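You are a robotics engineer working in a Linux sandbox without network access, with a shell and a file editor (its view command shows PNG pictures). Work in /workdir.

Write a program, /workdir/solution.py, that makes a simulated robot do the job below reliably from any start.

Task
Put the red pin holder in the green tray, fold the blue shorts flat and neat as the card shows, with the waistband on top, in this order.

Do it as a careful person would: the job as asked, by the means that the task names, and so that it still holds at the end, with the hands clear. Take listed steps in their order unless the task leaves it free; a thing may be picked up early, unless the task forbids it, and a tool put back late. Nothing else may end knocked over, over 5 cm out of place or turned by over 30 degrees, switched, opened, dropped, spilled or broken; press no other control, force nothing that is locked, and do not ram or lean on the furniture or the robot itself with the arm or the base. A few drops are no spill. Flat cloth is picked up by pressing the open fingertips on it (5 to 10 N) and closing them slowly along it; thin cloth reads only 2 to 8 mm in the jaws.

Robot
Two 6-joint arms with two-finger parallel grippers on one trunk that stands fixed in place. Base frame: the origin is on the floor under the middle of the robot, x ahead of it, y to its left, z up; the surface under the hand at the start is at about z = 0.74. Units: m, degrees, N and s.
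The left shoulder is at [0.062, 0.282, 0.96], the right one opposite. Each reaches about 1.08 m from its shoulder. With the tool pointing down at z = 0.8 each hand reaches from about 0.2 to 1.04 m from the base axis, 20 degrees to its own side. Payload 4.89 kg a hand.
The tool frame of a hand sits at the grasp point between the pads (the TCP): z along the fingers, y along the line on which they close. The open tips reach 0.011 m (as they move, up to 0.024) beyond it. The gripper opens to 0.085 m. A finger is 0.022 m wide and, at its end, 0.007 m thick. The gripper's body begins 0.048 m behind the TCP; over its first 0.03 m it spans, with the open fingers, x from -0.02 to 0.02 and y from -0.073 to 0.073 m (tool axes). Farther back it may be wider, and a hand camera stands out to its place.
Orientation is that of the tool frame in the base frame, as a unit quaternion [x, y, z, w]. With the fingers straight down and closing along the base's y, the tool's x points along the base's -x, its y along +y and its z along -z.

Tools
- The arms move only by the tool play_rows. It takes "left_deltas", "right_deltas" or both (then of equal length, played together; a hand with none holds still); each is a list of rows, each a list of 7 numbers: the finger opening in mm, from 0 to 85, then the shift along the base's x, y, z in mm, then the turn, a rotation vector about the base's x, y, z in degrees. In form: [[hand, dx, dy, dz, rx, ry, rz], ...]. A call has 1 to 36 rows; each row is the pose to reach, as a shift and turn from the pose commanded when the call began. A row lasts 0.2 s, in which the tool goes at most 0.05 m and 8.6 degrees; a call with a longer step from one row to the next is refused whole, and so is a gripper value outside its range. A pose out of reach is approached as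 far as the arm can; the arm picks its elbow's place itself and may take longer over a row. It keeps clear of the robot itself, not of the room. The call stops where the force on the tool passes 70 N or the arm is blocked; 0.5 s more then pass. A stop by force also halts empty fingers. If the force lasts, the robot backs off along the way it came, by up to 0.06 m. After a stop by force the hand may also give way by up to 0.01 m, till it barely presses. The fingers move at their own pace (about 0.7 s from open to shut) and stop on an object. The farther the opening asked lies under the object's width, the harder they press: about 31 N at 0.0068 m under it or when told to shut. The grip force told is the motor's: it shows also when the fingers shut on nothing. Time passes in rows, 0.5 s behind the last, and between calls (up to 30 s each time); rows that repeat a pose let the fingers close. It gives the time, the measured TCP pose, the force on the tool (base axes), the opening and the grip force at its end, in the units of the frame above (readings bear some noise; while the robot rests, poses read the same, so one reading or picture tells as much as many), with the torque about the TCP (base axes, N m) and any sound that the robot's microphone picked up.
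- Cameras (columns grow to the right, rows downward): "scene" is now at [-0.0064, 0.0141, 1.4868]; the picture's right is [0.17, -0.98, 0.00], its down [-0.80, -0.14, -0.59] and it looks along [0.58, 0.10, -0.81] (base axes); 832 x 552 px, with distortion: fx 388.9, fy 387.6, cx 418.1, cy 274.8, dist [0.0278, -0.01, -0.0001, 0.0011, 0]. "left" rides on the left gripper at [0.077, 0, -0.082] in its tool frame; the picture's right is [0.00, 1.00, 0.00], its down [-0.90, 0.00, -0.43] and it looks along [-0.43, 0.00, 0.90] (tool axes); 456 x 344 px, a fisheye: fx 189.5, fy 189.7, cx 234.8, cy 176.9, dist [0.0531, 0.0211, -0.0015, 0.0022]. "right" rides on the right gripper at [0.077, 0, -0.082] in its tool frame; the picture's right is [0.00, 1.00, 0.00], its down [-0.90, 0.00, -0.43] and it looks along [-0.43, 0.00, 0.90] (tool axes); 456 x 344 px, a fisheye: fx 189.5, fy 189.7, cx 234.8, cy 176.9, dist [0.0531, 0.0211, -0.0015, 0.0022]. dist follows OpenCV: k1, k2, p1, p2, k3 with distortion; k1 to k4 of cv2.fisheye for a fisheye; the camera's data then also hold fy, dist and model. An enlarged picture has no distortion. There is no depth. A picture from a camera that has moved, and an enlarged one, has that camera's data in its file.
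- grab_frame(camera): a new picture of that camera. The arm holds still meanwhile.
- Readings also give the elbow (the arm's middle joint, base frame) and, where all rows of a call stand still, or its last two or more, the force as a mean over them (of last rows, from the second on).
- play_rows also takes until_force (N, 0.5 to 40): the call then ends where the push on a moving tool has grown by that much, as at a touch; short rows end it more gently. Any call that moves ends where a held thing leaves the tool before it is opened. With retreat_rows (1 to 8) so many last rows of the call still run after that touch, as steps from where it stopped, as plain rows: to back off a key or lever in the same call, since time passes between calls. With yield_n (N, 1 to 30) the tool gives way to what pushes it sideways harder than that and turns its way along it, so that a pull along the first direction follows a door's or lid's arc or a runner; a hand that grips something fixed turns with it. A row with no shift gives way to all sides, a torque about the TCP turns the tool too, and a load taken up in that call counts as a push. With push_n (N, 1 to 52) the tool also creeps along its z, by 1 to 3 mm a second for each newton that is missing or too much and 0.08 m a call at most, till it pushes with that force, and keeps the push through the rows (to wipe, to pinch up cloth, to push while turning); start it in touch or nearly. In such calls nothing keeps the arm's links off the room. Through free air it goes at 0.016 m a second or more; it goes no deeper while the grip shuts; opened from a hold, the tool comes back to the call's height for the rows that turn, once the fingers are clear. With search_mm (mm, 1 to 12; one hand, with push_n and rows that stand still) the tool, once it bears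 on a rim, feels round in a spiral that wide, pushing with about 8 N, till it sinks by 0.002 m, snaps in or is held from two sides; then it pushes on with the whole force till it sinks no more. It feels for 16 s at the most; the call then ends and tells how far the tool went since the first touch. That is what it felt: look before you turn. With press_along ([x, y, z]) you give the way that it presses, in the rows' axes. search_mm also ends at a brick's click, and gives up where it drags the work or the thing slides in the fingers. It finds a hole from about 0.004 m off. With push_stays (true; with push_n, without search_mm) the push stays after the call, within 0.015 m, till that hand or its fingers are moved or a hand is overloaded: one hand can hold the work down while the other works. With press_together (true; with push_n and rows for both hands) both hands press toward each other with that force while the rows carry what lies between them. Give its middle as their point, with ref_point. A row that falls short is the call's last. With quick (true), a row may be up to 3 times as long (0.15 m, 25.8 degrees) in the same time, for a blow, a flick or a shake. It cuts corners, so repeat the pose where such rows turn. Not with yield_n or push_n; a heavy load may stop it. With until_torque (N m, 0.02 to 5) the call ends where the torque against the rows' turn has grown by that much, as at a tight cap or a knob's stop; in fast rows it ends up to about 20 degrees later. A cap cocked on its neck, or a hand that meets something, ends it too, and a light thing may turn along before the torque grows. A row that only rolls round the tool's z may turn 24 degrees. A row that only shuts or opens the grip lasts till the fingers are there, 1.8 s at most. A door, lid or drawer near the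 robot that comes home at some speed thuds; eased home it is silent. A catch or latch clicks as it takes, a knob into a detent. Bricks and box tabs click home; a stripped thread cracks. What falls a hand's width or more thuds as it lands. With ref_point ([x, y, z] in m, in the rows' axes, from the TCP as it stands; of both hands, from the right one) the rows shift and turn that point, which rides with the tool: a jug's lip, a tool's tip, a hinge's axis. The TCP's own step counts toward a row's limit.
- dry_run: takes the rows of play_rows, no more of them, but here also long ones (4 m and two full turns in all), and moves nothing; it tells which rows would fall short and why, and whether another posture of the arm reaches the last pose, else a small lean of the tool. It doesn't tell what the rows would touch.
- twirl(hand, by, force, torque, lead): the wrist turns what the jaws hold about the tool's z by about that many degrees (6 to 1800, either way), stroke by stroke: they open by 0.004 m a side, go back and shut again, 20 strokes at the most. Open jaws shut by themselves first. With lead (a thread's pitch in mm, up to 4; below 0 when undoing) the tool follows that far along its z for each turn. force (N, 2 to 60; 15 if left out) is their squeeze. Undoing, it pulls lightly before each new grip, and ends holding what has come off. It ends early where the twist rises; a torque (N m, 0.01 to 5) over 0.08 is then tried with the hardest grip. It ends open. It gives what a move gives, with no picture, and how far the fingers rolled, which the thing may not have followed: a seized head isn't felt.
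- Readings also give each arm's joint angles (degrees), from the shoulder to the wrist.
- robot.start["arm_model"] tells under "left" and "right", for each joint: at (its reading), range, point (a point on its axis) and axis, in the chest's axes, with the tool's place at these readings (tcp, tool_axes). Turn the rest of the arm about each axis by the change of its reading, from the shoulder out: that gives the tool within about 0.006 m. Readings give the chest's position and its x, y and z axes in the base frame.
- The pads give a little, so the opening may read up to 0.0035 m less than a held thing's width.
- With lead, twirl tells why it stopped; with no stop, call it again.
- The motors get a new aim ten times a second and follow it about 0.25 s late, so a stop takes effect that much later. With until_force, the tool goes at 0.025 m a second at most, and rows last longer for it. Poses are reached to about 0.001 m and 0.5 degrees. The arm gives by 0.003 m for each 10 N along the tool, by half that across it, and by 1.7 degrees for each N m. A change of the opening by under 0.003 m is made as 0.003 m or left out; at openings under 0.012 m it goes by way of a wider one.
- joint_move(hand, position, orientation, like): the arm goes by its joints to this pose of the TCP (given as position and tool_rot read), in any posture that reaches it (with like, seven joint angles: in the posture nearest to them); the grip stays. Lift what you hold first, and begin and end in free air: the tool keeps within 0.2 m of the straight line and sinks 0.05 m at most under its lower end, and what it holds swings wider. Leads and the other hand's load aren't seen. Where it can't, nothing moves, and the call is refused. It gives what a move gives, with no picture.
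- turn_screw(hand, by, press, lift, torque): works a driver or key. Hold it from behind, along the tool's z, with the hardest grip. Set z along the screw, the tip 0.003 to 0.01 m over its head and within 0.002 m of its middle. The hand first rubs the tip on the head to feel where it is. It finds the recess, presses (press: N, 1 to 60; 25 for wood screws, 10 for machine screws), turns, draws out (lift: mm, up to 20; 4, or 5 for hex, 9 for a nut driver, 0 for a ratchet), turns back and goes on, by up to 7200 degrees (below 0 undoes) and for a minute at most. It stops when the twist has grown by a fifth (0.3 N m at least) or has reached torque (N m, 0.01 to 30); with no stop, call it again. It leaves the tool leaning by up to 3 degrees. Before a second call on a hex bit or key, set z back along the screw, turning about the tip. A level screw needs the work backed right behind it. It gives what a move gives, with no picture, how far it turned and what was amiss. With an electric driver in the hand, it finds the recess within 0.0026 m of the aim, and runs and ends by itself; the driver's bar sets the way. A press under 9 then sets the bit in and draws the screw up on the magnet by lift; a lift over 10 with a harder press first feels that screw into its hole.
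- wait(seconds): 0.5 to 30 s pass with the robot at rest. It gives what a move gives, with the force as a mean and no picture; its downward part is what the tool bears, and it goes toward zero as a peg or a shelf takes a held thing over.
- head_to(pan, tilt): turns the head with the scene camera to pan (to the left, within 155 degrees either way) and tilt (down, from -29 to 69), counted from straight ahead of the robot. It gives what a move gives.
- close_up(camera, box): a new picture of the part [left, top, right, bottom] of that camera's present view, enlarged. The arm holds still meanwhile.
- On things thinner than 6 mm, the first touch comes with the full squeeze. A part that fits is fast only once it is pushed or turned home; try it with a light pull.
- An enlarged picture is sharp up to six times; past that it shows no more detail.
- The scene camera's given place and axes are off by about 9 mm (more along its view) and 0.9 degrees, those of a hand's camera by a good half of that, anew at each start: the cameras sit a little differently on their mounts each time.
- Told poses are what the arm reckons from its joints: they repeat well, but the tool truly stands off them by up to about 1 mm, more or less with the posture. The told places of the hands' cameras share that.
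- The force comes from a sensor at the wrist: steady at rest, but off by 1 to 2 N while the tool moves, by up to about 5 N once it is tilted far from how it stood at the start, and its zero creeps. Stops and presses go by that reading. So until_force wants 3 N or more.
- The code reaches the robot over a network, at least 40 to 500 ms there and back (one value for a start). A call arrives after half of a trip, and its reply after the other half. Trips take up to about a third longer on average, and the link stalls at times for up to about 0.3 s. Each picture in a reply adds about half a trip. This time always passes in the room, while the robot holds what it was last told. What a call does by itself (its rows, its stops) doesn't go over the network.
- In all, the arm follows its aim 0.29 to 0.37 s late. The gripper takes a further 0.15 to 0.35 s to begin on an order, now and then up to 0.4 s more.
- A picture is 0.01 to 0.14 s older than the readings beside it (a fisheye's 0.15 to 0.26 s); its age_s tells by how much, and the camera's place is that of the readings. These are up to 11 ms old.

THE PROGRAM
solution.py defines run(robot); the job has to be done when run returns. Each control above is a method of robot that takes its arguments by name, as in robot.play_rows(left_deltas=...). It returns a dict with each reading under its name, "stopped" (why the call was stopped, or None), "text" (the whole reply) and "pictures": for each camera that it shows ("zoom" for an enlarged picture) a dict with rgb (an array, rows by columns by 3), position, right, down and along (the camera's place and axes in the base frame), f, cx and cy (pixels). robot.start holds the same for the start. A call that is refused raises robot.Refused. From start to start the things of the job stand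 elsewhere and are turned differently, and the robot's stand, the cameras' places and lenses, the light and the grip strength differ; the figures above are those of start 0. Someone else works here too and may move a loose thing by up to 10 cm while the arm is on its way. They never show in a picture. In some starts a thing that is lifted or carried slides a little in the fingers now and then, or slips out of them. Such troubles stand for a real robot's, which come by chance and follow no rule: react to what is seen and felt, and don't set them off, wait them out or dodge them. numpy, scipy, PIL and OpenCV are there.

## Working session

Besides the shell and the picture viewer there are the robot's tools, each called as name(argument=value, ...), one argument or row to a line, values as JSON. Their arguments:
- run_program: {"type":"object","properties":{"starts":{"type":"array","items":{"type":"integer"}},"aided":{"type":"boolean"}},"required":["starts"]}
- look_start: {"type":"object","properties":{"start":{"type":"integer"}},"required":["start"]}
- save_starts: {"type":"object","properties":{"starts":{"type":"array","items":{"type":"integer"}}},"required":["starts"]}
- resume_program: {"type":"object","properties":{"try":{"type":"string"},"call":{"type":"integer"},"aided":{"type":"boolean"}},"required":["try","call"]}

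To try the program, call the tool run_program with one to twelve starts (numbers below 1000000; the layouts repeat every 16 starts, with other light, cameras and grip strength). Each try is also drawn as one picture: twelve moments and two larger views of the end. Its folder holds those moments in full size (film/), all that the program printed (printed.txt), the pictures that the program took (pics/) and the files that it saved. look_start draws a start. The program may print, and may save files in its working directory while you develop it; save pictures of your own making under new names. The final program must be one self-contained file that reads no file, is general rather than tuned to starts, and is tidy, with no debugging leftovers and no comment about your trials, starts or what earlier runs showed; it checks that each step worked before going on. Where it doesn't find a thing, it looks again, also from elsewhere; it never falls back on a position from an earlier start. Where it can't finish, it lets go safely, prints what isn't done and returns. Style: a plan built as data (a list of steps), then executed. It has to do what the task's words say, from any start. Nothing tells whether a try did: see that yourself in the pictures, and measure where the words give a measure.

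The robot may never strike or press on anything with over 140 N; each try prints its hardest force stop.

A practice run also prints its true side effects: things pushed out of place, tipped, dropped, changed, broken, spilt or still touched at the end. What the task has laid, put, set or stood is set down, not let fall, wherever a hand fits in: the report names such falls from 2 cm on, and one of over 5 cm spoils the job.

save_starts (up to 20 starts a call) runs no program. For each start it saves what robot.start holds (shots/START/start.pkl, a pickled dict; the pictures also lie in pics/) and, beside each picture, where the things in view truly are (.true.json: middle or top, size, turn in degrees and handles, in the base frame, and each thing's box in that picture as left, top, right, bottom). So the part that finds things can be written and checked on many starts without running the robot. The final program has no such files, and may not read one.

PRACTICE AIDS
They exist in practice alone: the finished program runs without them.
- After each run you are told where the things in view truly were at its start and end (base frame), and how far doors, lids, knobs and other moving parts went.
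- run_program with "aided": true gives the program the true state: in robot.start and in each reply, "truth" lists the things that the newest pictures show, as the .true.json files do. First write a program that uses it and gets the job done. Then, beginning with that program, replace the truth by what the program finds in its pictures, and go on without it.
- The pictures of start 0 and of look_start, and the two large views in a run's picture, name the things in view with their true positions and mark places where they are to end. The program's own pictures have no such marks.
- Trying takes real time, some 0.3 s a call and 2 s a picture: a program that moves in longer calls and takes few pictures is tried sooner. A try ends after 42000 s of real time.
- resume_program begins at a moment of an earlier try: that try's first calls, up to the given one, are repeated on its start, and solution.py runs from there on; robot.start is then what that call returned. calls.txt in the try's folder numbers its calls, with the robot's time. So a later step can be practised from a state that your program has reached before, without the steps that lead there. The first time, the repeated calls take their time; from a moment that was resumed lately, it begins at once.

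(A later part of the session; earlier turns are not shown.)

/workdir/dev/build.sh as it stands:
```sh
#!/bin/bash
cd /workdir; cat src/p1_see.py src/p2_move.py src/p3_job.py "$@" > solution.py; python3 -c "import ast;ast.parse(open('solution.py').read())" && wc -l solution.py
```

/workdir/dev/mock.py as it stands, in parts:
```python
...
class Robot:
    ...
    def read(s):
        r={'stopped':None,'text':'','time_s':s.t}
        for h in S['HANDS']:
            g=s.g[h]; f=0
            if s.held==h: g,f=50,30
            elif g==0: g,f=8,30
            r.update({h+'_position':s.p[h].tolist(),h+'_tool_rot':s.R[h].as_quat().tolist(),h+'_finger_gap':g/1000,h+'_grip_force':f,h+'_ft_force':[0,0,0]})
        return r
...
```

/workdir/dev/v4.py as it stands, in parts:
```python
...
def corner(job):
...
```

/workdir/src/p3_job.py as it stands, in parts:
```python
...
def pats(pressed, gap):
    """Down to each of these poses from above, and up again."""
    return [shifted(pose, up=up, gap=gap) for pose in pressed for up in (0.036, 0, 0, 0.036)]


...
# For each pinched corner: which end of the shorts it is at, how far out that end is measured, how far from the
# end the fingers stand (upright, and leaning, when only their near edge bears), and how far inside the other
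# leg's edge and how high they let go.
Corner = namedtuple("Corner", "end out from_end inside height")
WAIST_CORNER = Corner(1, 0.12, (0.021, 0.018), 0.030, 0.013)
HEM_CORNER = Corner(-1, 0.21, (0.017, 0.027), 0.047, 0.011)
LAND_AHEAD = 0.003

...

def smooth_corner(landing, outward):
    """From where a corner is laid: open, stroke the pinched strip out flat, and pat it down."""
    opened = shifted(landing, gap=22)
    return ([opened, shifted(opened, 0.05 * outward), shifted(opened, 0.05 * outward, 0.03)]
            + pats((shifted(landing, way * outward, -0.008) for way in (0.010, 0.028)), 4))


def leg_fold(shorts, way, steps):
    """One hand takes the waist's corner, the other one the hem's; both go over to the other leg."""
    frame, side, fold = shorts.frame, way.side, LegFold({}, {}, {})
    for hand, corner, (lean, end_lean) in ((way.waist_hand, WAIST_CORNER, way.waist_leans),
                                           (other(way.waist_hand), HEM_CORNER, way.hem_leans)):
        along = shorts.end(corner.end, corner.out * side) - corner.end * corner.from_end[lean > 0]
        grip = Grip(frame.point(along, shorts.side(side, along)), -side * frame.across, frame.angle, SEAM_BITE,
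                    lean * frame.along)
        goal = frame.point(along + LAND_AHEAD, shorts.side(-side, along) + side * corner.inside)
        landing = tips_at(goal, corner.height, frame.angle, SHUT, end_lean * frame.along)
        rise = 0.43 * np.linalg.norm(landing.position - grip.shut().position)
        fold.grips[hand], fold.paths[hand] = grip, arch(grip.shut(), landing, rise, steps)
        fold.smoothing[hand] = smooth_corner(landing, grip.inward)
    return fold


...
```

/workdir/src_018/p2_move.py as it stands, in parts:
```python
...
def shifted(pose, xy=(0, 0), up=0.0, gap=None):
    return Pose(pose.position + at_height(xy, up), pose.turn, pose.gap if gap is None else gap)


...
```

run_program(
  starts=[700,701,702,703,704,705,707,708,709,710,711,714],
  aided=true,
)

```text
start 700: the program ran to its end; ended at 220 s after 108 calls; force stops 0; side effects: none; picture: runs/021_start700/film.png
truly, at the start (base frame, m): red pin holder middle [0.829, -0.295, 0.758], turned 56.0 degrees; green tray top [0.641, 0.367, 0.744], turned -72.0 degrees; blue shorts middle [0.695, -0.057, 0.743], its own corners (two of the hem, then the upper outer ends) [[0.551, 0.207, 0.748], [0.481, -0.268, 0.748], [0.854, -0.23, 0.748], [0.896, 0.059, 0.752]], the middle of its top edge [0.876, -0.084, 0.742], 100% lying open; green tray middle [0.641, 0.367, 0.752], turned -72.0 degrees
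truly, at the end (base frame, m): red pin holder middle [0.644, 0.368, 0.762], turned 51.0 degrees; green tray top [0.641, 0.367, 0.744], turned -72.0 degrees; blue shorts middle [0.586, 0.067, 0.749], its own corners (two of the hem, then the upper outer ends) [[0.679, 0.201, 0.745], [0.651, 0.183, 0.741], [0.673, 0.099, 0.764], [0.687, 0.112, 0.753]], the middle of its top edge [0.679, -0.033, 0.744], 31% lying open
put the pin holder in the tray: a move was stopped (stopped in row 1 (left hand): the held thing left the tool; the commanded pose is now the measured one)
put the pin holder in the tray: a move was stopped (stopped in row 2 (left hand): the held thing left the tool; the commanded pose is now the measured one)
Done: the folded shorts are 0.236 m wide and 0.200 m long.
real 2446 s

start 701: the program ran to its end; ended at 149 s after 63 calls; force stops 0; side effects: none; picture: runs/021_start701/film.png
truly, at the start (base frame, m): red pin holder middle [0.583, -0.306, 0.758], turned 96.0 degrees; green tray top [0.617, 0.427, 0.744], turned -70.0 degrees; blue shorts middle [0.703, 0.031, 0.743], its own corners (two of the hem, then the upper outer ends) [[0.505, 0.257, 0.748], [0.54, -0.222, 0.748], [0.896, -0.103, 0.748], [0.874, 0.188, 0.752]], the middle of its top edge [0.886, 0.044, 0.742], 100% lying open; green tray middle [0.617, 0.427, 0.752], turned -70.0 degrees
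truly, at the end (base frame, m): red pin holder middle [0.619, 0.426, 0.762], turned 97.0 degrees; green tray top [0.617, 0.427, 0.744], turned -70.0 degrees; blue shorts middle [0.58, -0.078, 0.749], its own corners (two of the hem, then the upper outer ends) [[0.668, -0.184, 0.741], [0.689, -0.198, 0.741], [0.682, -0.116, 0.75], [0.667, -0.099, 0.764]], the middle of its top edge [0.659, 0.03, 0.743], 32% lying open; green tray middle [0.617, 0.427, 0.752], turned -70.0 degrees
Done: the folded shorts are 0.234 m wide and 0.195 m long.
real 1998 s

start 702: the program ran to its end; ended at 204 s after 87 calls; force stops 0; side effects: none; picture: runs/021_start702/film.png
truly, at the start (base frame, m): red pin holder middle [0.818, -0.18, 0.758], turned -12.0 degrees; green tray top [0.816, 0.411, 0.744], turned -90.0 degrees; blue shorts middle [0.751, 0.074, 0.743], its own corners (two of the hem, then the upper outer ends) [[0.565, 0.31, 0.748], [0.574, -0.169, 0.748], [0.936, -0.07, 0.748], [0.93, 0.222, 0.751]], the middle of its top edge [0.934, 0.078, 0.742], 100% lying open
truly, at the end (base frame, m): red pin holder middle [0.82, 0.411, 0.762], turned -10.0 degrees; green tray top [0.816, 0.411, 0.744], turned -90.0 degrees; blue shorts middle [0.621, 0.162, 0.749], its own corners (two of the hem, then the upper outer ends) [[0.715, 0.284, 0.754], [0.699, 0.281, 0.741], [0.706, 0.199, 0.766], [0.715, 0.202, 0.75]], the middle of its top edge [0.714, 0.066, 0.755], 30% lying open
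put the pin holder in the tray: the fingers met something on the way down to the pin holder
Done: the folded shorts are 0.221 m wide and 0.193 m long.
real 2137 s

start 703: the program ran to its end; ended at 177 s after 75 calls; force stops 0; side effects: none; picture: runs/021_start703/film.png
truly, at the start (base frame, m): red pin holder middle [0.884, -0.362, 0.758], turned 19.0 degrees; green tray top [0.705, 0.488, 0.744], turned -76.0 degrees; blue shorts middle [0.71, 0.141, 0.743], its own corners (two of the hem, then the upper outer ends) [[0.519, 0.373, 0.748], [0.539, -0.106, 0.748], [0.899, 0.001, 0.748], [0.886, 0.293, 0.752]], the middle of its top edge [0.893, 0.149, 0.742], 100% lying open; green tray middle [0.705, 0.488, 0.752], turned -76.0 degrees
truly, at the end (base frame, m): red pin holder middle [0.708, 0.488, 0.762], turned 18.0 degrees; green tray top [0.705, 0.488, 0.744], turned -76.0 degrees; blue shorts middle [0.635, -0.048, 0.749], its own corners (two of the hem, then the upper outer ends) [[0.71, -0.169, 0.741], [0.723, -0.18, 0.745], [0.73, -0.096, 0.749], [0.722, -0.083, 0.764]], the middle of its top edge [0.729, 0.052, 0.749], 31% lying open; green tray middle [0.705, 0.488, 0.752], turned -76.0 degrees
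Done: the folded shorts are 0.232 m wide and 0.192 m long.
real 2076 s

start 704: the program ran to its end; ended at 126 s after 57 calls; force stops 0; side effects: none; picture: runs/021_start704/film.png
truly, at the start (base frame, m): red pin holder middle [0.605, -0.266, 0.758], turned -45.0 degrees; green tray top [0.486, 0.463, 0.744], turned -79.0 degrees; blue shorts middle [0.547, 0.08, 0.743], its own corners (two of the hem, then the upper outer ends) [[0.366, 0.32, 0.748], [0.365, -0.16, 0.748], [0.729, -0.068, 0.748], [0.729, 0.224, 0.752]], the middle of its top edge [0.73, 0.08, 0.742], 100% lying open; green tray middle [0.486, 0.463, 0.752], turned -79.0 degrees; folding card middle [0.881, 0.085, 0.873], turned -89.0 degrees
truly, at the end (base frame, m): red pin holder middle [0.49, 0.462, 0.762], turned -45.0 degrees; green tray top [0.486, 0.463, 0.744], turned -79.0 degrees; blue shorts middle [0.495, -0.033, 0.749], its own corners (two of the hem, then the upper outer ends) [[0.578, -0.16, 0.746], [0.585, -0.156, 0.756], [0.588, -0.069, 0.75], [0.58, -0.071, 0.765]], the middle of its top edge [0.583, 0.064, 0.753], 30% lying open; green tray middle [0.486, 0.463, 0.752], turned -79.0 degrees
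Done: the folded shorts are 0.227 m wide and 0.186 m long.
real 1832 s

start 705: the program ran to its end; ended at 148 s after 69 calls; force stops 0; side effects: none; picture: runs/021_start705/film.png
truly, at the start (base frame, m): red pin holder middle [0.81, -0.385, 0.758], turned 114.0 degrees; green tray top [0.689, 0.296, 0.744], turned -57.0 degrees; blue shorts middle [0.584, -0.073, 0.743], its own corners (two of the hem, then the upper outer ends) [[0.414, 0.175, 0.748], [0.392, -0.304, 0.748], [0.759, -0.229, 0.748], [0.773, 0.063, 0.752]], the middle of its top edge [0.767, -0.082, 0.742], 100% lying open; green tray middle [0.689, 0.296, 0.752], turned -57.0 degrees
truly, at the end (base frame, m): red pin holder middle [0.693, 0.294, 0.762], turned 110.0 degrees; green tray top [0.689, 0.296, 0.744], turned -57.0 degrees; blue shorts middle [0.51, 0.032, 0.749], its own corners (two of the hem, then the upper outer ends) [[0.63, 0.127, 0.748], [0.604, 0.142, 0.745], [0.607, 0.051, 0.764], [0.614, 0.057, 0.749]], the middle of its top edge [0.584, -0.086, 0.752], 31% lying open
put the pin holder in the tray: the fingers missed the pin holder
Done: the folded shorts are 0.224 m wide and 0.198 m long.
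real 1904 s

start 707: the program ran to its end; ended at 170 s after 75 calls; force stops 0; side effects: none; picture: runs/021_start707/film.png
truly, at the start (base frame, m): red pin holder middle [0.834, -0.552, 0.758], turned -67.0 degrees; green tray top [0.759, 0.307, 0.744], turned -115.0 degrees; blue shorts middle [0.737, -0.089, 0.743], its own corners (two of the hem, then the upper outer ends) [[0.569, 0.16, 0.748], [0.543, -0.318, 0.748], [0.91, -0.245, 0.753], [0.924, 0.045, 0.758]], the middle of its top edge [0.918, -0.099, 0.749], 100% lying open; green tray middle [0.759, 0.307, 0.752], turned -115.0 degrees
truly, at the end (base frame, m): red pin holder middle [0.762, 0.305, 0.762], turned -62.0 degrees; green tray top [0.759, 0.307, 0.744], turned -115.0 degrees; blue shorts middle [0.61, 0.029, 0.749], its own corners (two of the hem, then the upper outer ends) [[0.729, 0.147, 0.742], [0.696, 0.131, 0.741], [0.701, 0.047, 0.764], [0.715, 0.059, 0.751]], the middle of its top edge [0.681, -0.084, 0.744], 33% lying open
Done: the folded shorts are 0.240 m wide and 0.195 m long.
real 2102 s

start 708: the program ran to its end; ended at 137 s after 63 calls; force stops 0; side effects: none; picture: runs/021_start708/film.png
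truly, at the start (base frame, m): red pin holder middle [0.735, -0.261, 0.758], turned -48.0 degrees; green tray top [0.76, 0.371, 0.744], turned -115.0 degrees; blue shorts middle [0.701, 0.002, 0.743], its own corners (two of the hem, then the upper outer ends) [[0.578, 0.276, 0.748], [0.471, -0.192, 0.748], [0.846, -0.182, 0.748], [0.911, 0.103, 0.751]], the middle of its top edge [0.88, -0.038, 0.742], 100% lying open; green tray middle [0.76, 0.371, 0.752], turned -115.0 degrees; tissue paper pack middle [1.035, 0.41, 0.752], turned -92.0 degrees
truly, at the end (base frame, m): red pin holder middle [0.765, 0.37, 0.762], turned -49.0 degrees; green tray top [0.76, 0.371, 0.744], turned -115.0 degrees; blue shorts middle [0.584, -0.06, 0.749], its own corners (two of the hem, then the upper outer ends) [[0.653, -0.177, 0.741], [0.682, -0.187, 0.745], [0.683, -0.102, 0.748], [0.673, -0.093, 0.764]], the middle of its top edge [0.677, 0.043, 0.75], 31% lying open
Done: the folded shorts are 0.231 m wide and 0.199 m long.
real 1920 s

start 709: the program ran to its end; ended at 185 s after 75 calls; force stops 0; side effects: none; picture: runs/021_start709/film.png
truly, at the start (base frame, m): red pin holder middle [0.879, -0.487, 0.758], turned -41.0 degrees; green tray top [0.83, 0.261, 0.744], turned -107.0 degrees; blue shorts middle [0.77, -0.152, 0.743], its own corners (two of the hem, then the upper outer ends) [[0.572, 0.074, 0.748], [0.607, -0.405, 0.748], [0.963, -0.286, 0.748], [0.941, 0.005, 0.752]], the middle of its top edge [0.953, -0.139, 0.742], 100% lying open; green tray middle [0.83, 0.261, 0.752], turned -107.0 degrees
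truly, at the end (base frame, m): red pin holder middle [0.834, 0.262, 0.762], turned -41.0 degrees; green tray top [0.83, 0.261, 0.744], turned -107.0 degrees; blue shorts middle [0.658, -0.152, 0.749], its own corners (two of the hem, then the upper outer ends) [[0.749, -0.259, 0.742], [0.768, -0.251, 0.751], [0.762, -0.181, 0.747], [0.754, -0.177, 0.762]], the middle of its top edge [0.74, -0.043, 0.756], 30% lying open
Done: the folded shorts are 0.222 m wide and 0.201 m long.
real 2101 s

start 710: the program ran to its end; ended at 165 s after 69 calls; force stops 0; side effects: none; picture: runs/021_start710/film.png
truly, at the start (base frame, m): red pin holder middle [0.709, -0.415, 0.758], turned 62.0 degrees; green tray top [0.629, 0.328, 0.744], turned -98.0 degrees; blue shorts middle [0.548, -0.04, 0.743], its own corners (two of the hem, then the upper outer ends) [[0.342, 0.179, 0.748], [0.394, -0.298, 0.748], [0.746, -0.167, 0.748], [0.713, 0.123, 0.752]], the middle of its top edge [0.73, -0.02, 0.742], 100% lying open; green tray middle [0.629, 0.328, 0.752], turned -98.0 degrees; tissue paper pack middle [0.935, 0.36, 0.752], turned -92.0 degrees; folding card middle [0.917, -0.087, 0.873], turned -81.0 degrees
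truly, at the end (base frame, m): red pin holder middle [0.632, 0.326, 0.762], turned 62.0 degrees; green tray top [0.629, 0.328, 0.744], turned -98.0 degrees; blue shorts middle [0.485, 0.05, 0.749], its own corners (two of the hem, then the upper outer ends) [[0.572, 0.187, 0.744], [0.549, 0.172, 0.741], [0.568, 0.092, 0.765], [0.58, 0.098, 0.751]], the middle of its top edge [0.584, -0.048, 0.746], 32% lying open
Done: the folded shorts are 0.235 m wide and 0.193 m long.
real 1896 s

start 711: the program ran to its end; ended at 196 s after 87 calls; force stops 0; side effects: none; picture: runs/021_start711/film.png
truly, at the start (base frame, m): red pin holder middle [0.914, -0.33, 0.758], turned 86.0 degrees; green tray top [0.772, 0.423, 0.744], turned -61.0 degrees; blue shorts middle [0.736, -0.026, 0.743], its own corners (two of the hem, then the upper outer ends) [[0.564, 0.221, 0.748], [0.546, -0.259, 0.748], [0.913, -0.18, 0.748], [0.923, 0.112, 0.752]], the middle of its top edge [0.919, -0.033, 0.742], 100% lying open; green tray middle [0.772, 0.423, 0.752], turned -61.0 degrees
truly, at the end (base frame, m): red pin holder middle [0.775, 0.424, 0.762], turned 84.0 degrees; green tray top [0.772, 0.423, 0.744], turned -61.0 degrees; blue shorts middle [0.651, -0.139, 0.749], its own corners (two of the hem, then the upper outer ends) [[0.743, -0.234, 0.741], [0.758, -0.228, 0.753], [0.755, -0.172, 0.745], [0.75, -0.177, 0.76]], the middle of its top edge [0.742, -0.041, 0.753], 30% lying open
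put the pin holder in the tray: the fingers missed the pin holder
Done: the folded shorts are 0.225 m wide and 0.203 m long.
real 2156 s

start 714: the program ran to its end; ended at 180 s after 75 calls; force stops 0; side effects: none; picture: runs/021_start714/film.png
truly, at the start (base frame, m): red pin holder middle [0.933, -0.275, 0.758], turned -171.0 degrees; green tray top [0.823, 0.359, 0.744], turned -81.0 degrees; blue shorts middle [0.823, -0.012, 0.743], its own corners (two of the hem, then the upper outer ends) [[0.642, 0.228, 0.748], [0.642, -0.252, 0.748], [1.006, -0.16, 0.748], [1.005, 0.132, 0.752]], the middle of its top edge [1.006, -0.012, 0.742], 100% lying open; green tray middle [0.823, 0.359, 0.752], turned -81.0 degrees
truly, at the end (base frame, m): red pin holder middle [0.827, 0.361, 0.762], turned -170.0 degrees; green tray top [0.823, 0.359, 0.744], turned -81.0 degrees; blue shorts middle [0.676, 0.095, 0.749], its own corners (two of the hem, then the upper outer ends) [[0.785, 0.201, 0.753], [0.764, 0.213, 0.747], [0.767, 0.128, 0.763], [0.775, 0.119, 0.749]], the middle of its top edge [0.756, -0.011, 0.757], 31% lying open
Done: the folded shorts are 0.230 m wide and 0.194 m long.
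real 2034 s
```

```bash
cd /workdir; cat dev/res.py; cat dev/size.py; python3 dev/res.py 021 lay,press; python3 dev/size.py 021
```

```text
"""Per step: misalignment of true corners in the shorts' frame (mm)."""
import sys,glob,json,numpy as np
pre=sys.argv[1]; want=sys.argv[2].split(',') if len(sys.argv)>2 else ['lay','fold','turn','press']
for d in sorted(glob.glob('/workdir/runs/%s*'%pre),key=lambda s:int(s.split('start')[-1])):
    try: recs=[json.loads(l) for l in open(d+'/steps.jsonl')]
    except FileNotFoundError: continue
    for r in recs:
        k=r['step'].split()[0]
        if k not in want or not r.get('truth') or not r.get('open_side'): continue
        t=r['truth']; c=np.array(t['own_corners']); a=np.radians(r['angle']); u=np.array([np.cos(a),np.sin(a)]); v=np.array([-u[1],u[0]])*r['open_side']
        L=np.c_[c[:,:2]@u,c[:,:2]@v,c[:,2]-.74]*1000
        hb,ht,wt,wb=(0,1,2,3) if r['open_side']>0 else (1,0,3,2)
        f=lambda x:'(%+3.0f,%+3.0f)'%tuple(x[:2])
        s='%-6s %-5s side%+d ang%+5.1f hem%s waist%s z h%2.0f,%2.0f w%2.0f,%2.0f top %2.0f'%(d.split('start')[-1],k,r['open_side'],r['angle'],f(L[ht]-L[hb]),f(L[wt]-L[wb]),L[hb,2],L[ht,2],L[wb,2],L[wt,2],(t['top_z']-.74)*1000)
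        if k!='lay': s+=' hem-waist %+3.0f'%((L[ht,0]+L[hb,0]-L[wt,0]-L[wb,0])/2)
        print(s,'seen %.0fx%.0f'%(r['width']*1000,r['length']*1000),'true',t.get('size'),'t%.0f'%r['time'])
import sys,glob,json,numpy as np,cv2
G={}; exec(''.join(open('/workdir/src/'+f).read() for f in ('p1_see.py','p2_move.py','p3_job.py')),G)
def ext(o,a):
    p=G['Frame']((0,0),a).local(o); return '%3.0fx%3.0f'%tuple(1000*np.ptp(p,axis=0)[::-1])
ds=sorted(glob.glob('/workdir/runs/%s*'%sys.argv[1]),key=lambda s:int(s.split('start')[-1]))
img=np.full((3*280,4*300,3),255,np.uint8)
for k,d in enumerate(ds):
    recs=[json.loads(l) for l in open(d+'/steps.jsonl')]; r=recs[-1]
    if not r['step'].startswith('press'): continue
    o=np.array(r['outline']); a=r['angle']; s=G['Cloth'](o,G['Frame'](np.array(r['origin']),a)); op=r['open_side']
    rect=cv2.minAreaRect(np.float32(o*1000)); ar=(rect[2]-a+45)%90-45+a
    P=s.points; m=(op*P[:,1]<(op*P[:,1]).min()+.03)&(P[:,0]>s.low[0]+.03)&(P[:,0]<s.high[0]-.03); sp=a+np.degrees(np.arctan(np.polyfit(P[m,0],P[m,1],1)[0]))
    m=(P[:,0]<s.low[0]+.03)&(P[:,1]>s.low[1]+.03)&(P[:,1]<s.high[1]-.03); fo=a-np.degrees(np.arctan(np.polyfit(P[m,1],P[m,0],1)[0]))
    c=np.array(r['truth']['own_corners']); n=np.array(r['truth']['neck']); w=(c[2]+c[3])/2; wa=G['heading'](op*(w-n)[:2])-90
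    print(d[-3:],'square',ext(o,a),'minrect %+.1f'%(op*(ar-a)),ext(o,ar),'spine %+.1f'%(op*(sp-a)),ext(o,sp),'fold %+.1f'%(op*(fo-a)),ext(o,fo),'waist %+.1f'%(op*(wa-a)),ext(o,wa),'ang %.1f'%a)
    F=G['Frame'](s.middle,a); O=np.array([150+300*(k%4),140+280*(k//4)]); px=lambda q:np.int32(np.round(O+np.c_[op*q[:,1],-q[:,0]]*1000))
    cv2.rectangle(img,tuple(int(v) for v in O-(110,100)),tuple(int(v) for v in O+(110,100)),(190,190,190),1); cv2.polylines(img,[px(F.local(o))],True,(160,60,0),1,cv2.LINE_AA)
    for q in px(F.local(np.r_[c,[n]][:,:2])): cv2.circle(img,(int(q[0]),int(q[1])),3,(0,0,255),-1)
    cv2.putText(img,d.split('start')[-1],(int(O[0])-20,int(O[1])),0,.6,(0,0,0))
cv2.imwrite('/workdir/v/a.png',img)
700    lay   side+1 ang +0.1 hem( +2,-21) waist( -6,-17) z h 4,15 w 8,23 top 26 seen 242x377 true None t129
700    press side+1 ang -0.8 hem(-28,-18) waist(-14,-13) z h 5, 1 w13,24 top 28 hem-waist -16 seen 236x200 true None t214
701    lay   side-1 ang +0.3 hem( +4,-15) waist( -4,-22) z h 2,16 w 5,20 top 24 seen 236x379 true None t72
701    press side-1 ang +7.1 hem(-19,-16) waist(-13,-19) z h 1, 1 w10,24 top 30 hem-waist  -6 seen 234x195 true None t142
702    lay   side+1 ang +1.2 hem(+11, -3) waist( -6, -5) z h 2,15 w 5,25 top 26 seen 231x370 true None t127
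702    press side+1 ang -0.2 hem(-16, -3) waist( -9, -3) z h14, 1 w10,26 top 27 hem-waist  -4 seen 221x193 true None t196
703    lay   side-1 ang +0.0 hem( +4, -8) waist( -7,-11) z h 2,18 w 4,23 top 27 seen 232x371 true None t102
703    press side-1 ang -0.3 hem(-13,-11) waist( -8,-13) z h 5, 1 w 9,24 top 28 hem-waist  -9 seen 232x192 true None t169
704    lay   side-1 ang -1.2 hem( +6, -0) waist( -7, -1) z h 2,13 w 4,21 top 24 seen 228x370 true None t58
704    press side-1 ang +0.0 hem( -7, +4) waist( -8, +2) z h16, 6 w10,25 top 27 hem-waist  -3 seen 227x186 true None t121
705    lay   side+1 ang -3.6 hem( +7, -2) waist( -3, -7) z h 2,14 w 6,22 top 25 seen 226x375 true None t80
705    press side+1 ang-11.0 hem(-28,+10) waist( -6, -7) z h 8, 5 w 9,24 top 26 hem-waist  -9 seen 224x198 true None t143
707    lay   side+1 ang -0.4 hem( +5,-24) waist( -5,-19) z h 6,16 w 8,23 top 27 seen 242x372 true None t95
707    press side+1 ang-10.5 hem(-30,-22) waist(-12,-14) z h 2, 1 w11,24 top 28 hem-waist -11 seen 240x195 true None t164
708    lay   side-1 ang -2.5 hem( +4,-17) waist( -6,-10) z h 3,15 w 4,21 top 29 seen 240x373 true None t68
708    press side-1 ang +1.2 hem(-29,-11) waist(-10, -9) z h 5, 1 w 8,24 top 26 hem-waist -12 seen 231x199 true None t131
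709    lay   side-1 ang -1.7 hem( +4, -3) waist( -5, +0) z h 2,16 w 4,20 top 27 seen 226x373 true None t106
709    press side-1 ang +9.1 hem(-20, +5) waist( -7, -5) z h11, 2 w 7,22 top 26 hem-waist -12 seen 222x201 true None t177
710    lay   side+1 ang +7.6 hem( +5,-11) waist( -5, -8) z h 2,14 w 6,21 top 25 seen 239x373 true None t90
710    press side+1 ang +3.7 hem(-24,-14) waist(-12, -5) z h 4, 1 w11,25 top 27 hem-waist  -8 seen 235x193 true None t159
711    lay   side-1 ang -0.4 hem( +5, +2) waist( -6, -3) z h 1,15 w 4,20 top 23 seen 230x374 true None t118
711    press side-1 ang +7.0 hem(-16, +4) waist( -6, +4) z h13, 1 w 5,20 top 28 hem-waist  -9 seen 225x203 true None t188
714    lay   side+1 ang -0.2 hem( +6, +1) waist( -5, +3) z h 2,13 w 5,24 top 27 seen 229x371 true None t104
714    press side+1 ang -6.9 hem(-22, +9) waist( -9, +8) z h13, 7 w 9,23 top 25 hem-waist  -7 seen 230x194 true None t172
700 square 237x201 minrect +0.2 237x200 spine -0.6 238x201 fold -3.6 246x207 waist +0.4 237x201 ang -0.8
701 square 235x197 minrect -0.6 236x196 spine -0.6 236x196 fold -2.2 240x198 waist +0.7 235x197 ang 7.1
702 square 222x193 minrect +0.2 221x193 spine +0.1 222x193 fold -1.3 226x194 waist +1.7 220x198 ang -0.2
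703 square 233x192 minrect +0.7 231x192 spine +0.3 232x192 fold -1.3 236x195 waist +0.9 232x192 ang -0.3
704 square 229x187 minrect +0.0 229x187 spine -1.2 229x189 fold -0.1 229x187 waist -0.4 229x188 ang 0.0
705 square 226x199 minrect -0.0 226x199 spine -0.8 226x200 fold -1.1 227x200 waist +0.3 226x200 ang -11.0
707 square 241x197 minrect +0.0 241x197 spine +0.1 241x197 fold -2.1 245x201 waist -0.6 242x198 ang -10.5
708 square 232x200 minrect +0.8 231x199 spine +0.3 232x200 fold -2.3 238x202 waist +0.8 231x199 ang 1.2
709 square 223x202 minrect +1.8 220x201 spine +0.1 223x202 fold -1.8 226x204 waist +1.6 220x201 ang 9.1
710 square 236x194 minrect -0.3 236x194 spine -0.2 236x194 fold -0.7 236x195 waist +0.3 236x194 ang 3.7
711 square 226x204 minrect -2.0 224x205 spine -3.1 223x206 fold -3.5 222x207 waist +2.5 229x204 ang 7.0
714 square 231x195 minrect -0.3 231x195 spine -2.2 233x198 fold -0.9 232x196 waist +0.6 231x196 ang -6.9
```

View /workdir/v/a.png

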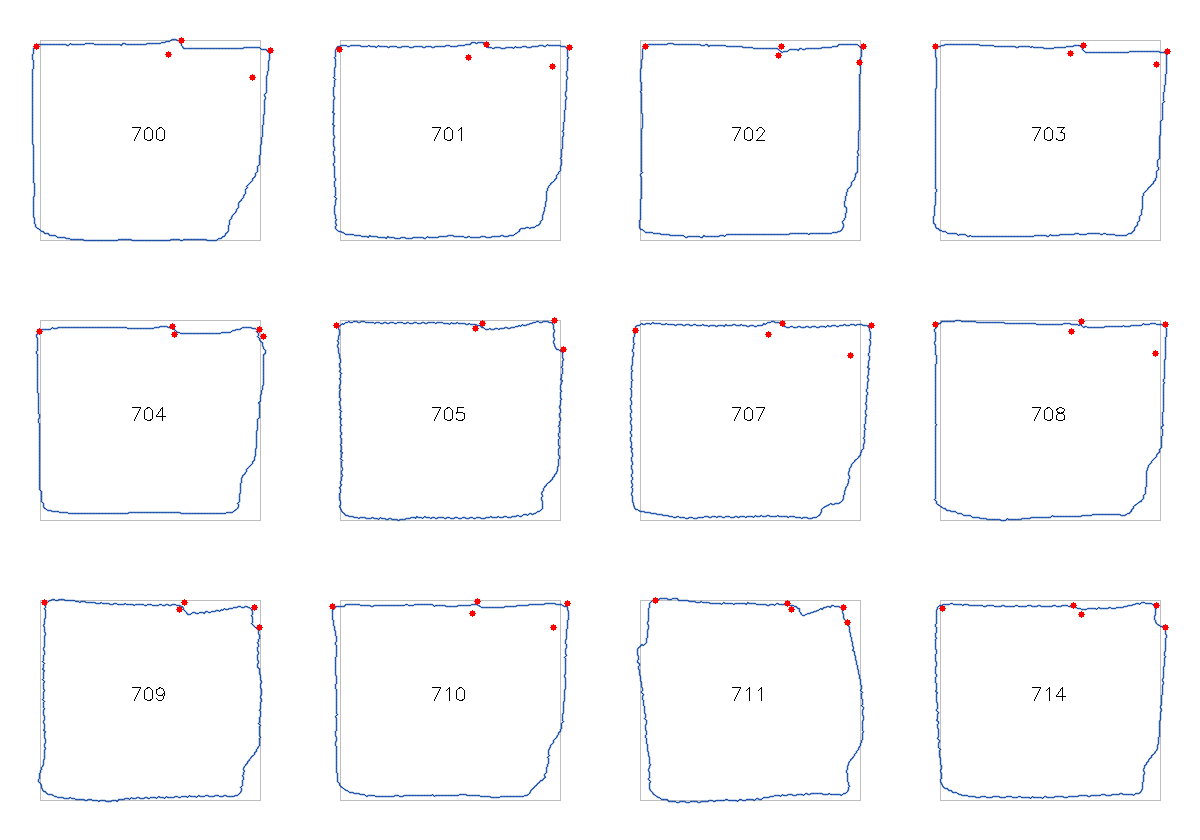

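```bash
cd /workdir; cat > dev/land.py <<'EOF'
import sys,glob,json,re,numpy as np
for pre in sys.argv[1:]:
  for d in sorted(glob.glob('/workdir/runs/%s*'%pre)):
    try: g={s['step'][:4]:s for s in map(json.loads,open(d+'/steps.jsonl'))}
    except FileNotFoundError: continue
    if 'lay ' not in g: continue
    r=g['lay ']; t=r['truth']; c=np.array(t['own_corners']); a=np.radians(r['angle']); u=np.array([np.cos(a),np.sin(a)]); v=np.array([-u[1],u[0]])*r['open_side']
    L=np.c_[c[:,:2]@u,c[:,:2]@v]*1000
    c0=np.array(g['brin']['truth']['own_corners']); L0=np.c_[c0[:,:2]@u,c0[:,:2]@v]*1000
    hb,ht,wt,wb=(0,1,2,3) if r['open_side']>0 else (1,0,3,2)
    log=open(d+'/log.txt').read(); seg=log.split('== lay one')[1].split('== fold')[0]
    way=re.findall(r'leg fold (.*)',seg)[-1]
    rub=[l for l in seg.split('\n') if '>rub' in l]; car=[l for l in seg.split('\n') if 'carry_cloth' in l][-1]
    gg=lambda l:' '.join('%s %s'%x for x in re.findall(r'\| (\w) .*? g([\d.]+/\d+)',l))
    print(d[-12:],'%-26s'%way,'hem %+3.0f waist %+3.0f'%((L[ht]-L[hb])[1],(L[wt]-L[wb])[1]),'bottom moved h%+3.0f w%+3.0f'%((L[hb]-L0[hb])[1],(L[wb]-L0[wb])[1]),'n',len(rub),gg(rub[-1]),'|',gg(car),'W %.0f'%(g['pres']['width']*1000 if 'pres' in g else 0))
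EOF
python3 dev/land.py 016 018 021
```

```text
016_start163 (-1, r (0, 10)(0, 0))      hem  -5 waist -12 bottom moved h +2 w +0 n 1 r 8.0/14 l 3.5/24 | r 7.7/15 l 3.8/22 W 226
016_start167 (1, r (20, 10)(0, 10))     hem  -1 waist -14 bottom moved h -2 w +8 n 1 r 4.3/27 l 8.4/5 | r 4.1/36 l 2.8/32 W 231
016_start174 (-1, l (10, 0)(0, 0))      hem  -7 waist -15 bottom moved h -4 w +6 n 1 l 8.4/4 r 3.6/5 | l 8.0/4 r 4.0/6 W 229
016_start183 (1, r (20, 20)(0, 20))     hem  -2 waist  -5 bottom moved h -3 w +5 n 1 r 4.8/22 l 3.9/8 | r 4.4/22 l 3.9/8 W 222
016_start190 (-1, l (10, 10)(0, 10))    hem  -1 waist -20 bottom moved h-11 w+17 n 1 l 5.9/29 r 6.5/27 | l 5.6/28 r 3.2/16 W 236
016_start199 (1, r (20, 10)(0, 10))     hem  -8 waist  -9 bottom moved h -3 w +3 n 1 r 4.3/24 l 6.1/16 | r 4.3/24 l 5.8/15 W 220
016_start202 (1, r (30, 10)(0, 10))     hem  -0 waist  +0 bottom moved h -3 w +2 n 1 r 4.4/38 l 3.7/15 | r 3.9/38 l 3.9/15 W 226
016_start218 (1, r (20, 20)(0, 20))     hem  +1 waist  -6 bottom moved h -6 w +3 n 1 r 3.8/40 l 3.2/39 | r 3.8/39 l 3.2/40 W 218
016_start223 (1, l (0, 20)(0, 0))       hem -12 waist -14 bottom moved h -4 w +4 n 1 l 5.0/14 r 8.3/15 | l 4.7/13 r 3.2/5 W 237
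016_start229 (1, r (20, 20)(0, 20))     hem  -5 waist  -5 bottom moved h -4 w +1 n 1 r 5.5/5 l 3.2/30 | r 5.5/4 l 3.2/30 W 232
016_start245 (1, r (20, 20)(0, 20))     hem  -5 waist  -1 bottom moved h -3 w +2 n 1 r 3.9/38 l 3.6/11 | r 3.9/38 l 3.9/11 W 232
016_start261 (1, r (20, 10)(0, 10))     hem -12 waist -20 bottom moved h -0 w +7 n 1 r 4.4/28 l 6.4/5 | r 4.4/29 l 2.9/29 W 230
018_start400 (1, l (0, 0)(0, 0))        hem  -2 waist  -5 bottom moved h -2 w +2 n 1 l 7.2/18 r 3.0/27 | l 6.8/16 r 3.4/26 W 226
018_start401 (-1, r (0, 0)(0, 0))       hem  -3 waist  -7 bottom moved h -2 w +2 n 1 r 7.8/19 l 4.4/6 | r 7.0/20 l 4.8/7 W 225
018_start402 (1, l (0, 0)(0, 0))        hem  +6 waist  -8 bottom moved h -8 w +8 n 1 l 4.4/34 r 3.6/35 | l 4.8/35 r 3.6/35 W 230
018_start403 (1, r (10, 0)(0, 0))       hem  +0 waist  +2 bottom moved h -5 w +5 n 1 r 6.3/4 l 3.5/18 | r 3.8/42 l 3.2/41 W 232
018_start404 (1, l (0, 10)(0, 0))       hem  -8 waist  -7 bottom moved h +0 w -1 n 1 l 7.9/7 r 3.2/30 | l 7.9/6 r 2.9/30 W 219
018_start406 (-1, r (0, 0)(0, 0))       hem  +6 waist -11 bottom moved h -5 w+19 n 1 r 5.6/4 l 3.2/41 | r 4.0/41 l 3.6/41 W 225
018_start407 (1, r (30, 10)(0, 10))     hem -11 waist  -3 bottom moved h -4 w +2 n 1 r 4.1/38 l 2.2/37 | r 4.1/37 l 2.2/38 W 230
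018_start408 (-1, r (0, 0)(0, 0))       hem  -6 waist  -2 bottom moved h +1 w -2 n 1 r 7.7/16 l 3.2/43 | r 7.7/16 l 3.2/43 W 227
018_start409 (-1, r (0, 0)(0, 0))       hem  -8 waist  -8 bottom moved h -3 w +3 n 1 r 6.8/37 l 6.8/9 | r 6.4/37 l 3.3/44 W 229
018_start411 (1, l (0, 0)(0, 0))        hem  -1 waist  -3 bottom moved h -4 w +8 n 1 l 5.0/24 r 3.6/24 | l 4.7/24 r 3.6/24 W 233
018_start412 (-1, r (0, 10)(0, 0))      hem  -1 waist  -7 bottom moved h -2 w +1 n 1 r 7.5/20 l 4.1/30 | r 7.5/20 l 4.1/30 W 226
018_start413 (1, l (0, 10)(0, 0))       hem  +1 waist  -4 bottom moved h -8 w +4 n 1 l 4.8/22 r 3.6/36 | l 4.8/22 r 3.6/37 W 225
021_start700 (-1, r (0, 10)(0, 0))      hem -21 waist -17 bottom moved h -2 w -0 n 1 r 7.5/25 l 8.8/19 | r 7.5/25 l 8.0/17 W 236
021_start701 (1, l (0, 10)(0, 0))       hem -15 waist -22 bottom moved h -4 w +3 n 1 l 8.5/6 r 7.5/34 | l 8.5/5 r 3.7/16 W 234
021_start702 (-1, l (10, 0)(0, 0))      hem  -3 waist  -5 bottom moved h -2 w +7 n 1 l 7.6/6 r 3.2/38 | l 4.0/40 r 3.2/39 W 221
021_start703 (1, l (0, 10)(0, 0))       hem  -8 waist -11 bottom moved h -2 w +6 n 1 l 4.8/30 r 7.6/10 | l 4.8/30 r 6.7/7 W 232
021_start704 (1, l (0, 0)(0, 0))        hem  -0 waist  -1 bottom moved h -6 w +5 n 1 l 4.7/24 r 3.7/20 | l 4.7/24 r 4.0/20 W 227
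021_start705 (-1, r (0, 0)(0, 0))       hem  -2 waist  -7 bottom moved h +0 w +3 n 1 r 8.4/15 l 4.3/6 | r 8.1/14 l 4.7/6 W 224
021_start707 (-1, r (0, 10)(0, 0))      hem -24 waist -19 bottom moved h +0 w -1 n 1 r 7.2/29 l 8.0/30 | r 7.2/29 l 7.7/29 W 240
021_start708 (1, l (0, 10)(0, 0))       hem -17 waist -10 bottom moved h -2 w +5 n 1 l 6.4/22 r 2.8/31 | l 6.4/22 r 2.4/31 W 231
021_start709 (1, r (20, 10)(0, 10))     hem  -3 waist  +0 bottom moved h -3 w +3 n 1 r 4.4/36 l 4.0/14 | r 4.0/36 l 4.0/14 W 222
021_start710 (-1, r (0, 0)(0, 0))       hem -11 waist  -8 bottom moved h -3 w +2 n 1 r 8.4/12 l 2.9/14 | r 8.4/11 l 2.9/13 W 235
021_start711 (1, r (20, 10)(0, 10))     hem  +2 waist  -3 bottom moved h -4 w +4 n 1 r 4.8/20 l 3.0/30 | r 4.4/19 l 3.0/29 W 225
021_start714 (-1, l (30, 10)(0, 0))     hem  +1 waist  +3 bottom moved h -2 w +0 n 1 l 6.7/4 r 3.6/22 | l 6.7/3 r 3.6/22 W 230
```

```bash
cd /workdir; cat dev/bite.py; python3 dev/bite.py 021; sed -n '/== lay one/,/== fold/p' runs/021_start707/log.txt | cut -c1-260
```

```text
import sys,glob,re,json,numpy as np
for d in sorted(glob.glob('/workdir/runs/%s*'%sys.argv[1]),key=lambda s:int(s.split('start')[-1])):
    L=open(d+'/log.txt').read().split('\n'); st={}; T=None; choice=None
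    for i,l in enumerate(L):
        if l.startswith('    T'): T=json.loads(l[6:l.index(' neck')])
        if 'leg fold' in l and 'lay' not in st: choice=l.split('fold')[1]
        for key,pat in (('down','lay_leg_on_leg>pinch>move'),('pinch','lay_leg_on_leg>pinch>rub'),('carry','lay_leg_on_leg>carry_cloth'),('lay','lay_leg_on_leg t=')):
            if l.startswith(pat):
                T2=T
                for m in L[i+1:i+2]:
                    if m.startswith('    T'): T2=json.loads(m[6:m.index(' neck')])
                hands=[(json.loads(a),float(g),float(f)) for a,g,f in re.findall(r'\| \w (\[[^]]*\]) F\[[^]]*\] g([\d.]+)/(\d+)',l)]
                if len(hands)==2: st[key]=(np.array(T2),sorted(hands,key=lambda h:h[0][0]))
    if 'lay' not in st or 'pinch' not in st: continue
    side=int(choice.strip(' ()').split(',')[0]); ht,wt,hb,wb=(0,3,1,2) if side>0 else (1,2,0,3)
    out=d[-3:]+choice.replace(' ','').ljust(22)
    for name,k,c,b in (('hem',0,ht,hb),('waist',1,wt,wb)):
        f=lambda key:'%+3.0f,%+3.0f,%2.0f'%(1000*(st[key][0][c][0]-st[key][1][k][0][0]),1000*side*(st[key][0][c][1]-st[key][1][k][0][1]),1000*(st[key][0][c][2]-.74))
        out+='| %s down %s pinch %s g%.1f/%2.0f carry %s end %+3.0f z%2.0f '%(name,f('down'),f('pinch'),*st['pinch'][1][k][1:],f('carry'),-1000*side*(st['lay'][0][c][1]-st['lay'][0][b][1]),1000*(st['lay'][0][c][2]-.74))
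    print(out)
700(-1,r(0,10)(0,0))     | hem down -16,+16, 6 pinch -13, +4,12 g8.8/19 carry -14, +4,16 end -21 z15 | waist down +20,+15, 7 pinch +17, +2,10 g7.5/25 carry +20, +1,20 end -17 z23 
701(1,l(0,10)(0,0))      | hem down -17,+17, 6 pinch -12, +3,18 g7.5/34 carry -12, +2,23 end -15 z16 | waist down +17,+15,11 pinch +14, +3,11 g8.5/ 6 carry +16, +3,21 end -22 z20 
702(-1,l(10,0)(0,0))     | hem down -15,+17, 4 pinch  -9, +1, 3 g3.2/38 carry  -9, +2,10 end  -3 z15 | waist down +22,+16, 7 pinch +20, +2, 8 g7.6/ 6 carry +16, +1,13 end  -5 z25 
703(1,l(0,10)(0,0))      | hem down -18,+18, 4 pinch -13, +3, 5 g7.6/10 carry -13, +2,12 end  -8 z18 | waist down +18,+14,11 pinch +15, +2,10 g4.8/30 carry +18, +2,21 end -11 z23 
704(1,l(0,0)(0,0))       | hem down -18,+19, 8 pinch -16, +1,12 g3.7/20 carry -15, +1,18 end  -0 z13 | waist down +18,+16,11 pinch +15, +2,11 g4.7/24 carry +15, +2,19 end  -1 z21 
705(-1,r(0,0)(0,0))      | hem down -16,+14, 7 pinch -13, +1,14 g4.3/ 6 carry -14, +1,19 end  -2 z14 | waist down +19,+18, 7 pinch +16, +1, 9 g8.4/15 carry +15, +2,16 end  -7 z22 
707(-1,r(0,10)(0,0))     | hem down -17,+17, 6 pinch -12, +3,16 g8.0/30 carry -12, +3,21 end -24 z16 | waist down +18,+16, 8 pinch +15, +1,10 g7.2/29 carry +18, +1,20 end -19 z23 
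708(1,l(0,10)(0,0))      | hem down -17,+15, 6 pinch  -8, +0,12 g2.8/31 carry  -9, +0,17 end -17 z15 | waist down +16,+15,10 pinch +13, +2,10 g6.4/22 carry +15, +2,21 end -10 z21 
709(1,r(20,10)(0,10))    | hem down -16,+18, 6 pinch -14, +1,14 g4.0/14 carry -12, +2,20 end  -3 z16 | waist down +22,+14,11 pinch +19, +1,11 g4.4/36 carry +16, +1,15 end  -0 z20 
710(-1,r(0,0)(0,0))      | hem down -12,+19, 8 pinch -15, +2,16 g2.9/14 carry -15, +2,23 end -10 z14 | waist down +21,+14, 8 pinch +16, -1,10 g8.4/12 carry +16, -1,16 end  -9 z21 
711(1,r(20,10)(0,10))    | hem down -17,+17, 4 pinch -13, +1,14 g3.0/30 carry -10, +1,20 end  +2 z15 | waist down +22,+15,11 pinch +20, +0,12 g4.8/20 carry +16, +1,15 end  -3 z20 
714(-1,l(30,10)(0,0))    | hem down -17,+18, 6 pinch -15, +1,15 g3.6/22 carry -14, +1,22 end  +1 z13 | waist down +28,+16, 6 pinch +24, +5, 8 g6.7/ 4 carry +16, +4,11 end  +3 z24 
== lay one leg on the other
    leg fold (-1, r (0, 10)(0, 0))
    leg fold (-1, r (0, 10)(0, 0))
lay_leg_on_leg>pinch>travel>move t=74.7 real 265 | l [0.515, -0.283, 0.8075] F[-0.2, 0.1, 0.8] g44.0/0 | r [0.8433, -0.194, 0.8065] F[-0.2, 0.1, 0.6] g44.5/0 
    drift [0.    0.004]
lay_leg_on_leg>pinch>move t=76.6 real 275 | r [0.8448, -0.1925, 0.7723] F[0.3, 0.2, 0.1] g44.5/0 | l [0.5148, -0.2823, 0.7723] F[-0.2, -0.6, 0.3] g44.0/0 
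lay_leg_on_leg>pinch>rub t=80.2 real 350 | r [0.8447, -0.1728, 0.7673] F[-2.2, -2.8, 8.0] g7.2/29 | l [0.5144, -0.2622, 0.7667] F[0.8, -1.8, 7.5] g8.0/30 
    T [[0.502, 0.181, 0.747], [0.502, -0.265, 0.756], [0.86, -0.174, 0.75], [0.864, 0.08, 0.752]] neck [0.864, -0.063, 0.742] top 0.759
lay_leg_on_leg>carry_cloth>move t=85.8 real 474 | r [0.8446, 0.0552, 0.7759] F[-0.5, 0.1, 0.7] g7.2/29 | l [0.5214, 0.133, 0.772] F[-0.3, -0.3, 0.8] g7.7/29 
    T [[0.502, 0.181, 0.747], [0.509, 0.13, 0.761], [0.863, 0.054, 0.76], [0.864, 0.082, 0.75]] neck [0.865, -0.061, 0.743] top 0.773
lay_leg_on_leg t=91.8 real 585 | r [0.8454, 0.0819, 0.8063] F[-0.6, 0.4, -0.3] g4.5/0 | l [0.5213, 0.1587, 0.8039] F[-0.1, -0.2, 0.1] g3.2/0 
    T [[0.502, 0.181, 0.746], [0.507, 0.157, 0.756], [0.86, 0.064, 0.763], [0.865, 0.083, 0.748]] neck [0.865, -0.06, 0.745] top 0.767
lay_leg_on_leg>measure_shorts>look_down_on>travel>move t=95.0 real 598 | l [0.6847, 0.1184, 0.9304] F[-0.2, 0.1, -0.2] g85.1/0 | r [0.6828, -0.0416, 0.9305] F[-0.3, 0.2, 0.7] g85.1/0 
    seen: middle [0.69  0.056] angle -0.4 width 0.242 length 0.372 area 0.0724
    state: hem [ 0.498 -0.06 ] -0.5 edge 0.495 pin PinHolder(middle=array([0.76299163, 0.3057636 ]), top=array([0., 0.])) true [0.762, 0.305, 0.762] tray [0.76148748 0.30493441] true [0.759, 0.307, 0.752]
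== fold the hems to the waist and turn the waistband up
```

```bash
cd /workdir; cp -r src src_021
python3 - <<'EOF'
p=open('src/p3_job.py').read()
p=p.replace('''# end the fingers stand (upright, and leaning, when only their near edge bears), and how far inside the other
# leg's edge and how high they let go.
Corner = namedtuple("Corner", "end out from_end inside height")
WAIST_CORNER = Corner(1, 0.12, (0.021, 0.018), 0.030, 0.013)
HEM_CORNER = Corner(-1, 0.21, (0.017, 0.027), 0.047, 0.011)
''','''# end the fingers stand (upright, and leaning, when only their near edge bears), how far inside the other leg's
# edge and how high they let go, and how far they then stroke outward.
Corner = namedtuple("Corner", "end out from_end inside height stroke")
WAIST_CORNER = Corner(1, 0.12, (0.021, 0.018), 0.020, 0.013, 0.040)
HEM_CORNER = Corner(-1, 0.21, (0.017, 0.027), 0.033, 0.011, 0.036)
''')
p=p.replace('''def smooth_corner(landing, outward):
    """From where a corner is laid: open, stroke the pinched strip out flat, and pat it down."""
    opened = shifted(landing, gap=22)
    return ([opened, shifted(opened, 0.05 * outward), shifted(opened, 0.05 * outward, 0.03)]
            + pats((shifted(landing, way * outward, -0.008) for way in (0.010, 0.028)), 4))
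''','''def smooth_corner(landing, outward, stroke):
    """From where a corner is laid: open, stroke the pinched strip out flat, and pat it down."""
    stroked = shifted(landing, stroke * outward, gap=22)
    return ([shifted(landing, gap=22), stroked, shifted(stroked, up=0.03)]
            + pats((shifted(stroked, -back * outward, -0.008) for back in (0.040, 0.022)), 4))
''')
p=p.replace("smooth_corner(landing, grip.inward)","smooth_corner(landing, grip.inward, corner.stroke)")
open('src/p3_job.py','w').write(p)
EOF
echo "del PLAN[4:]" > dev/v9.py; dev/build.sh dev/log.py dev/v9.py
```

```text
1195 solution.py
```

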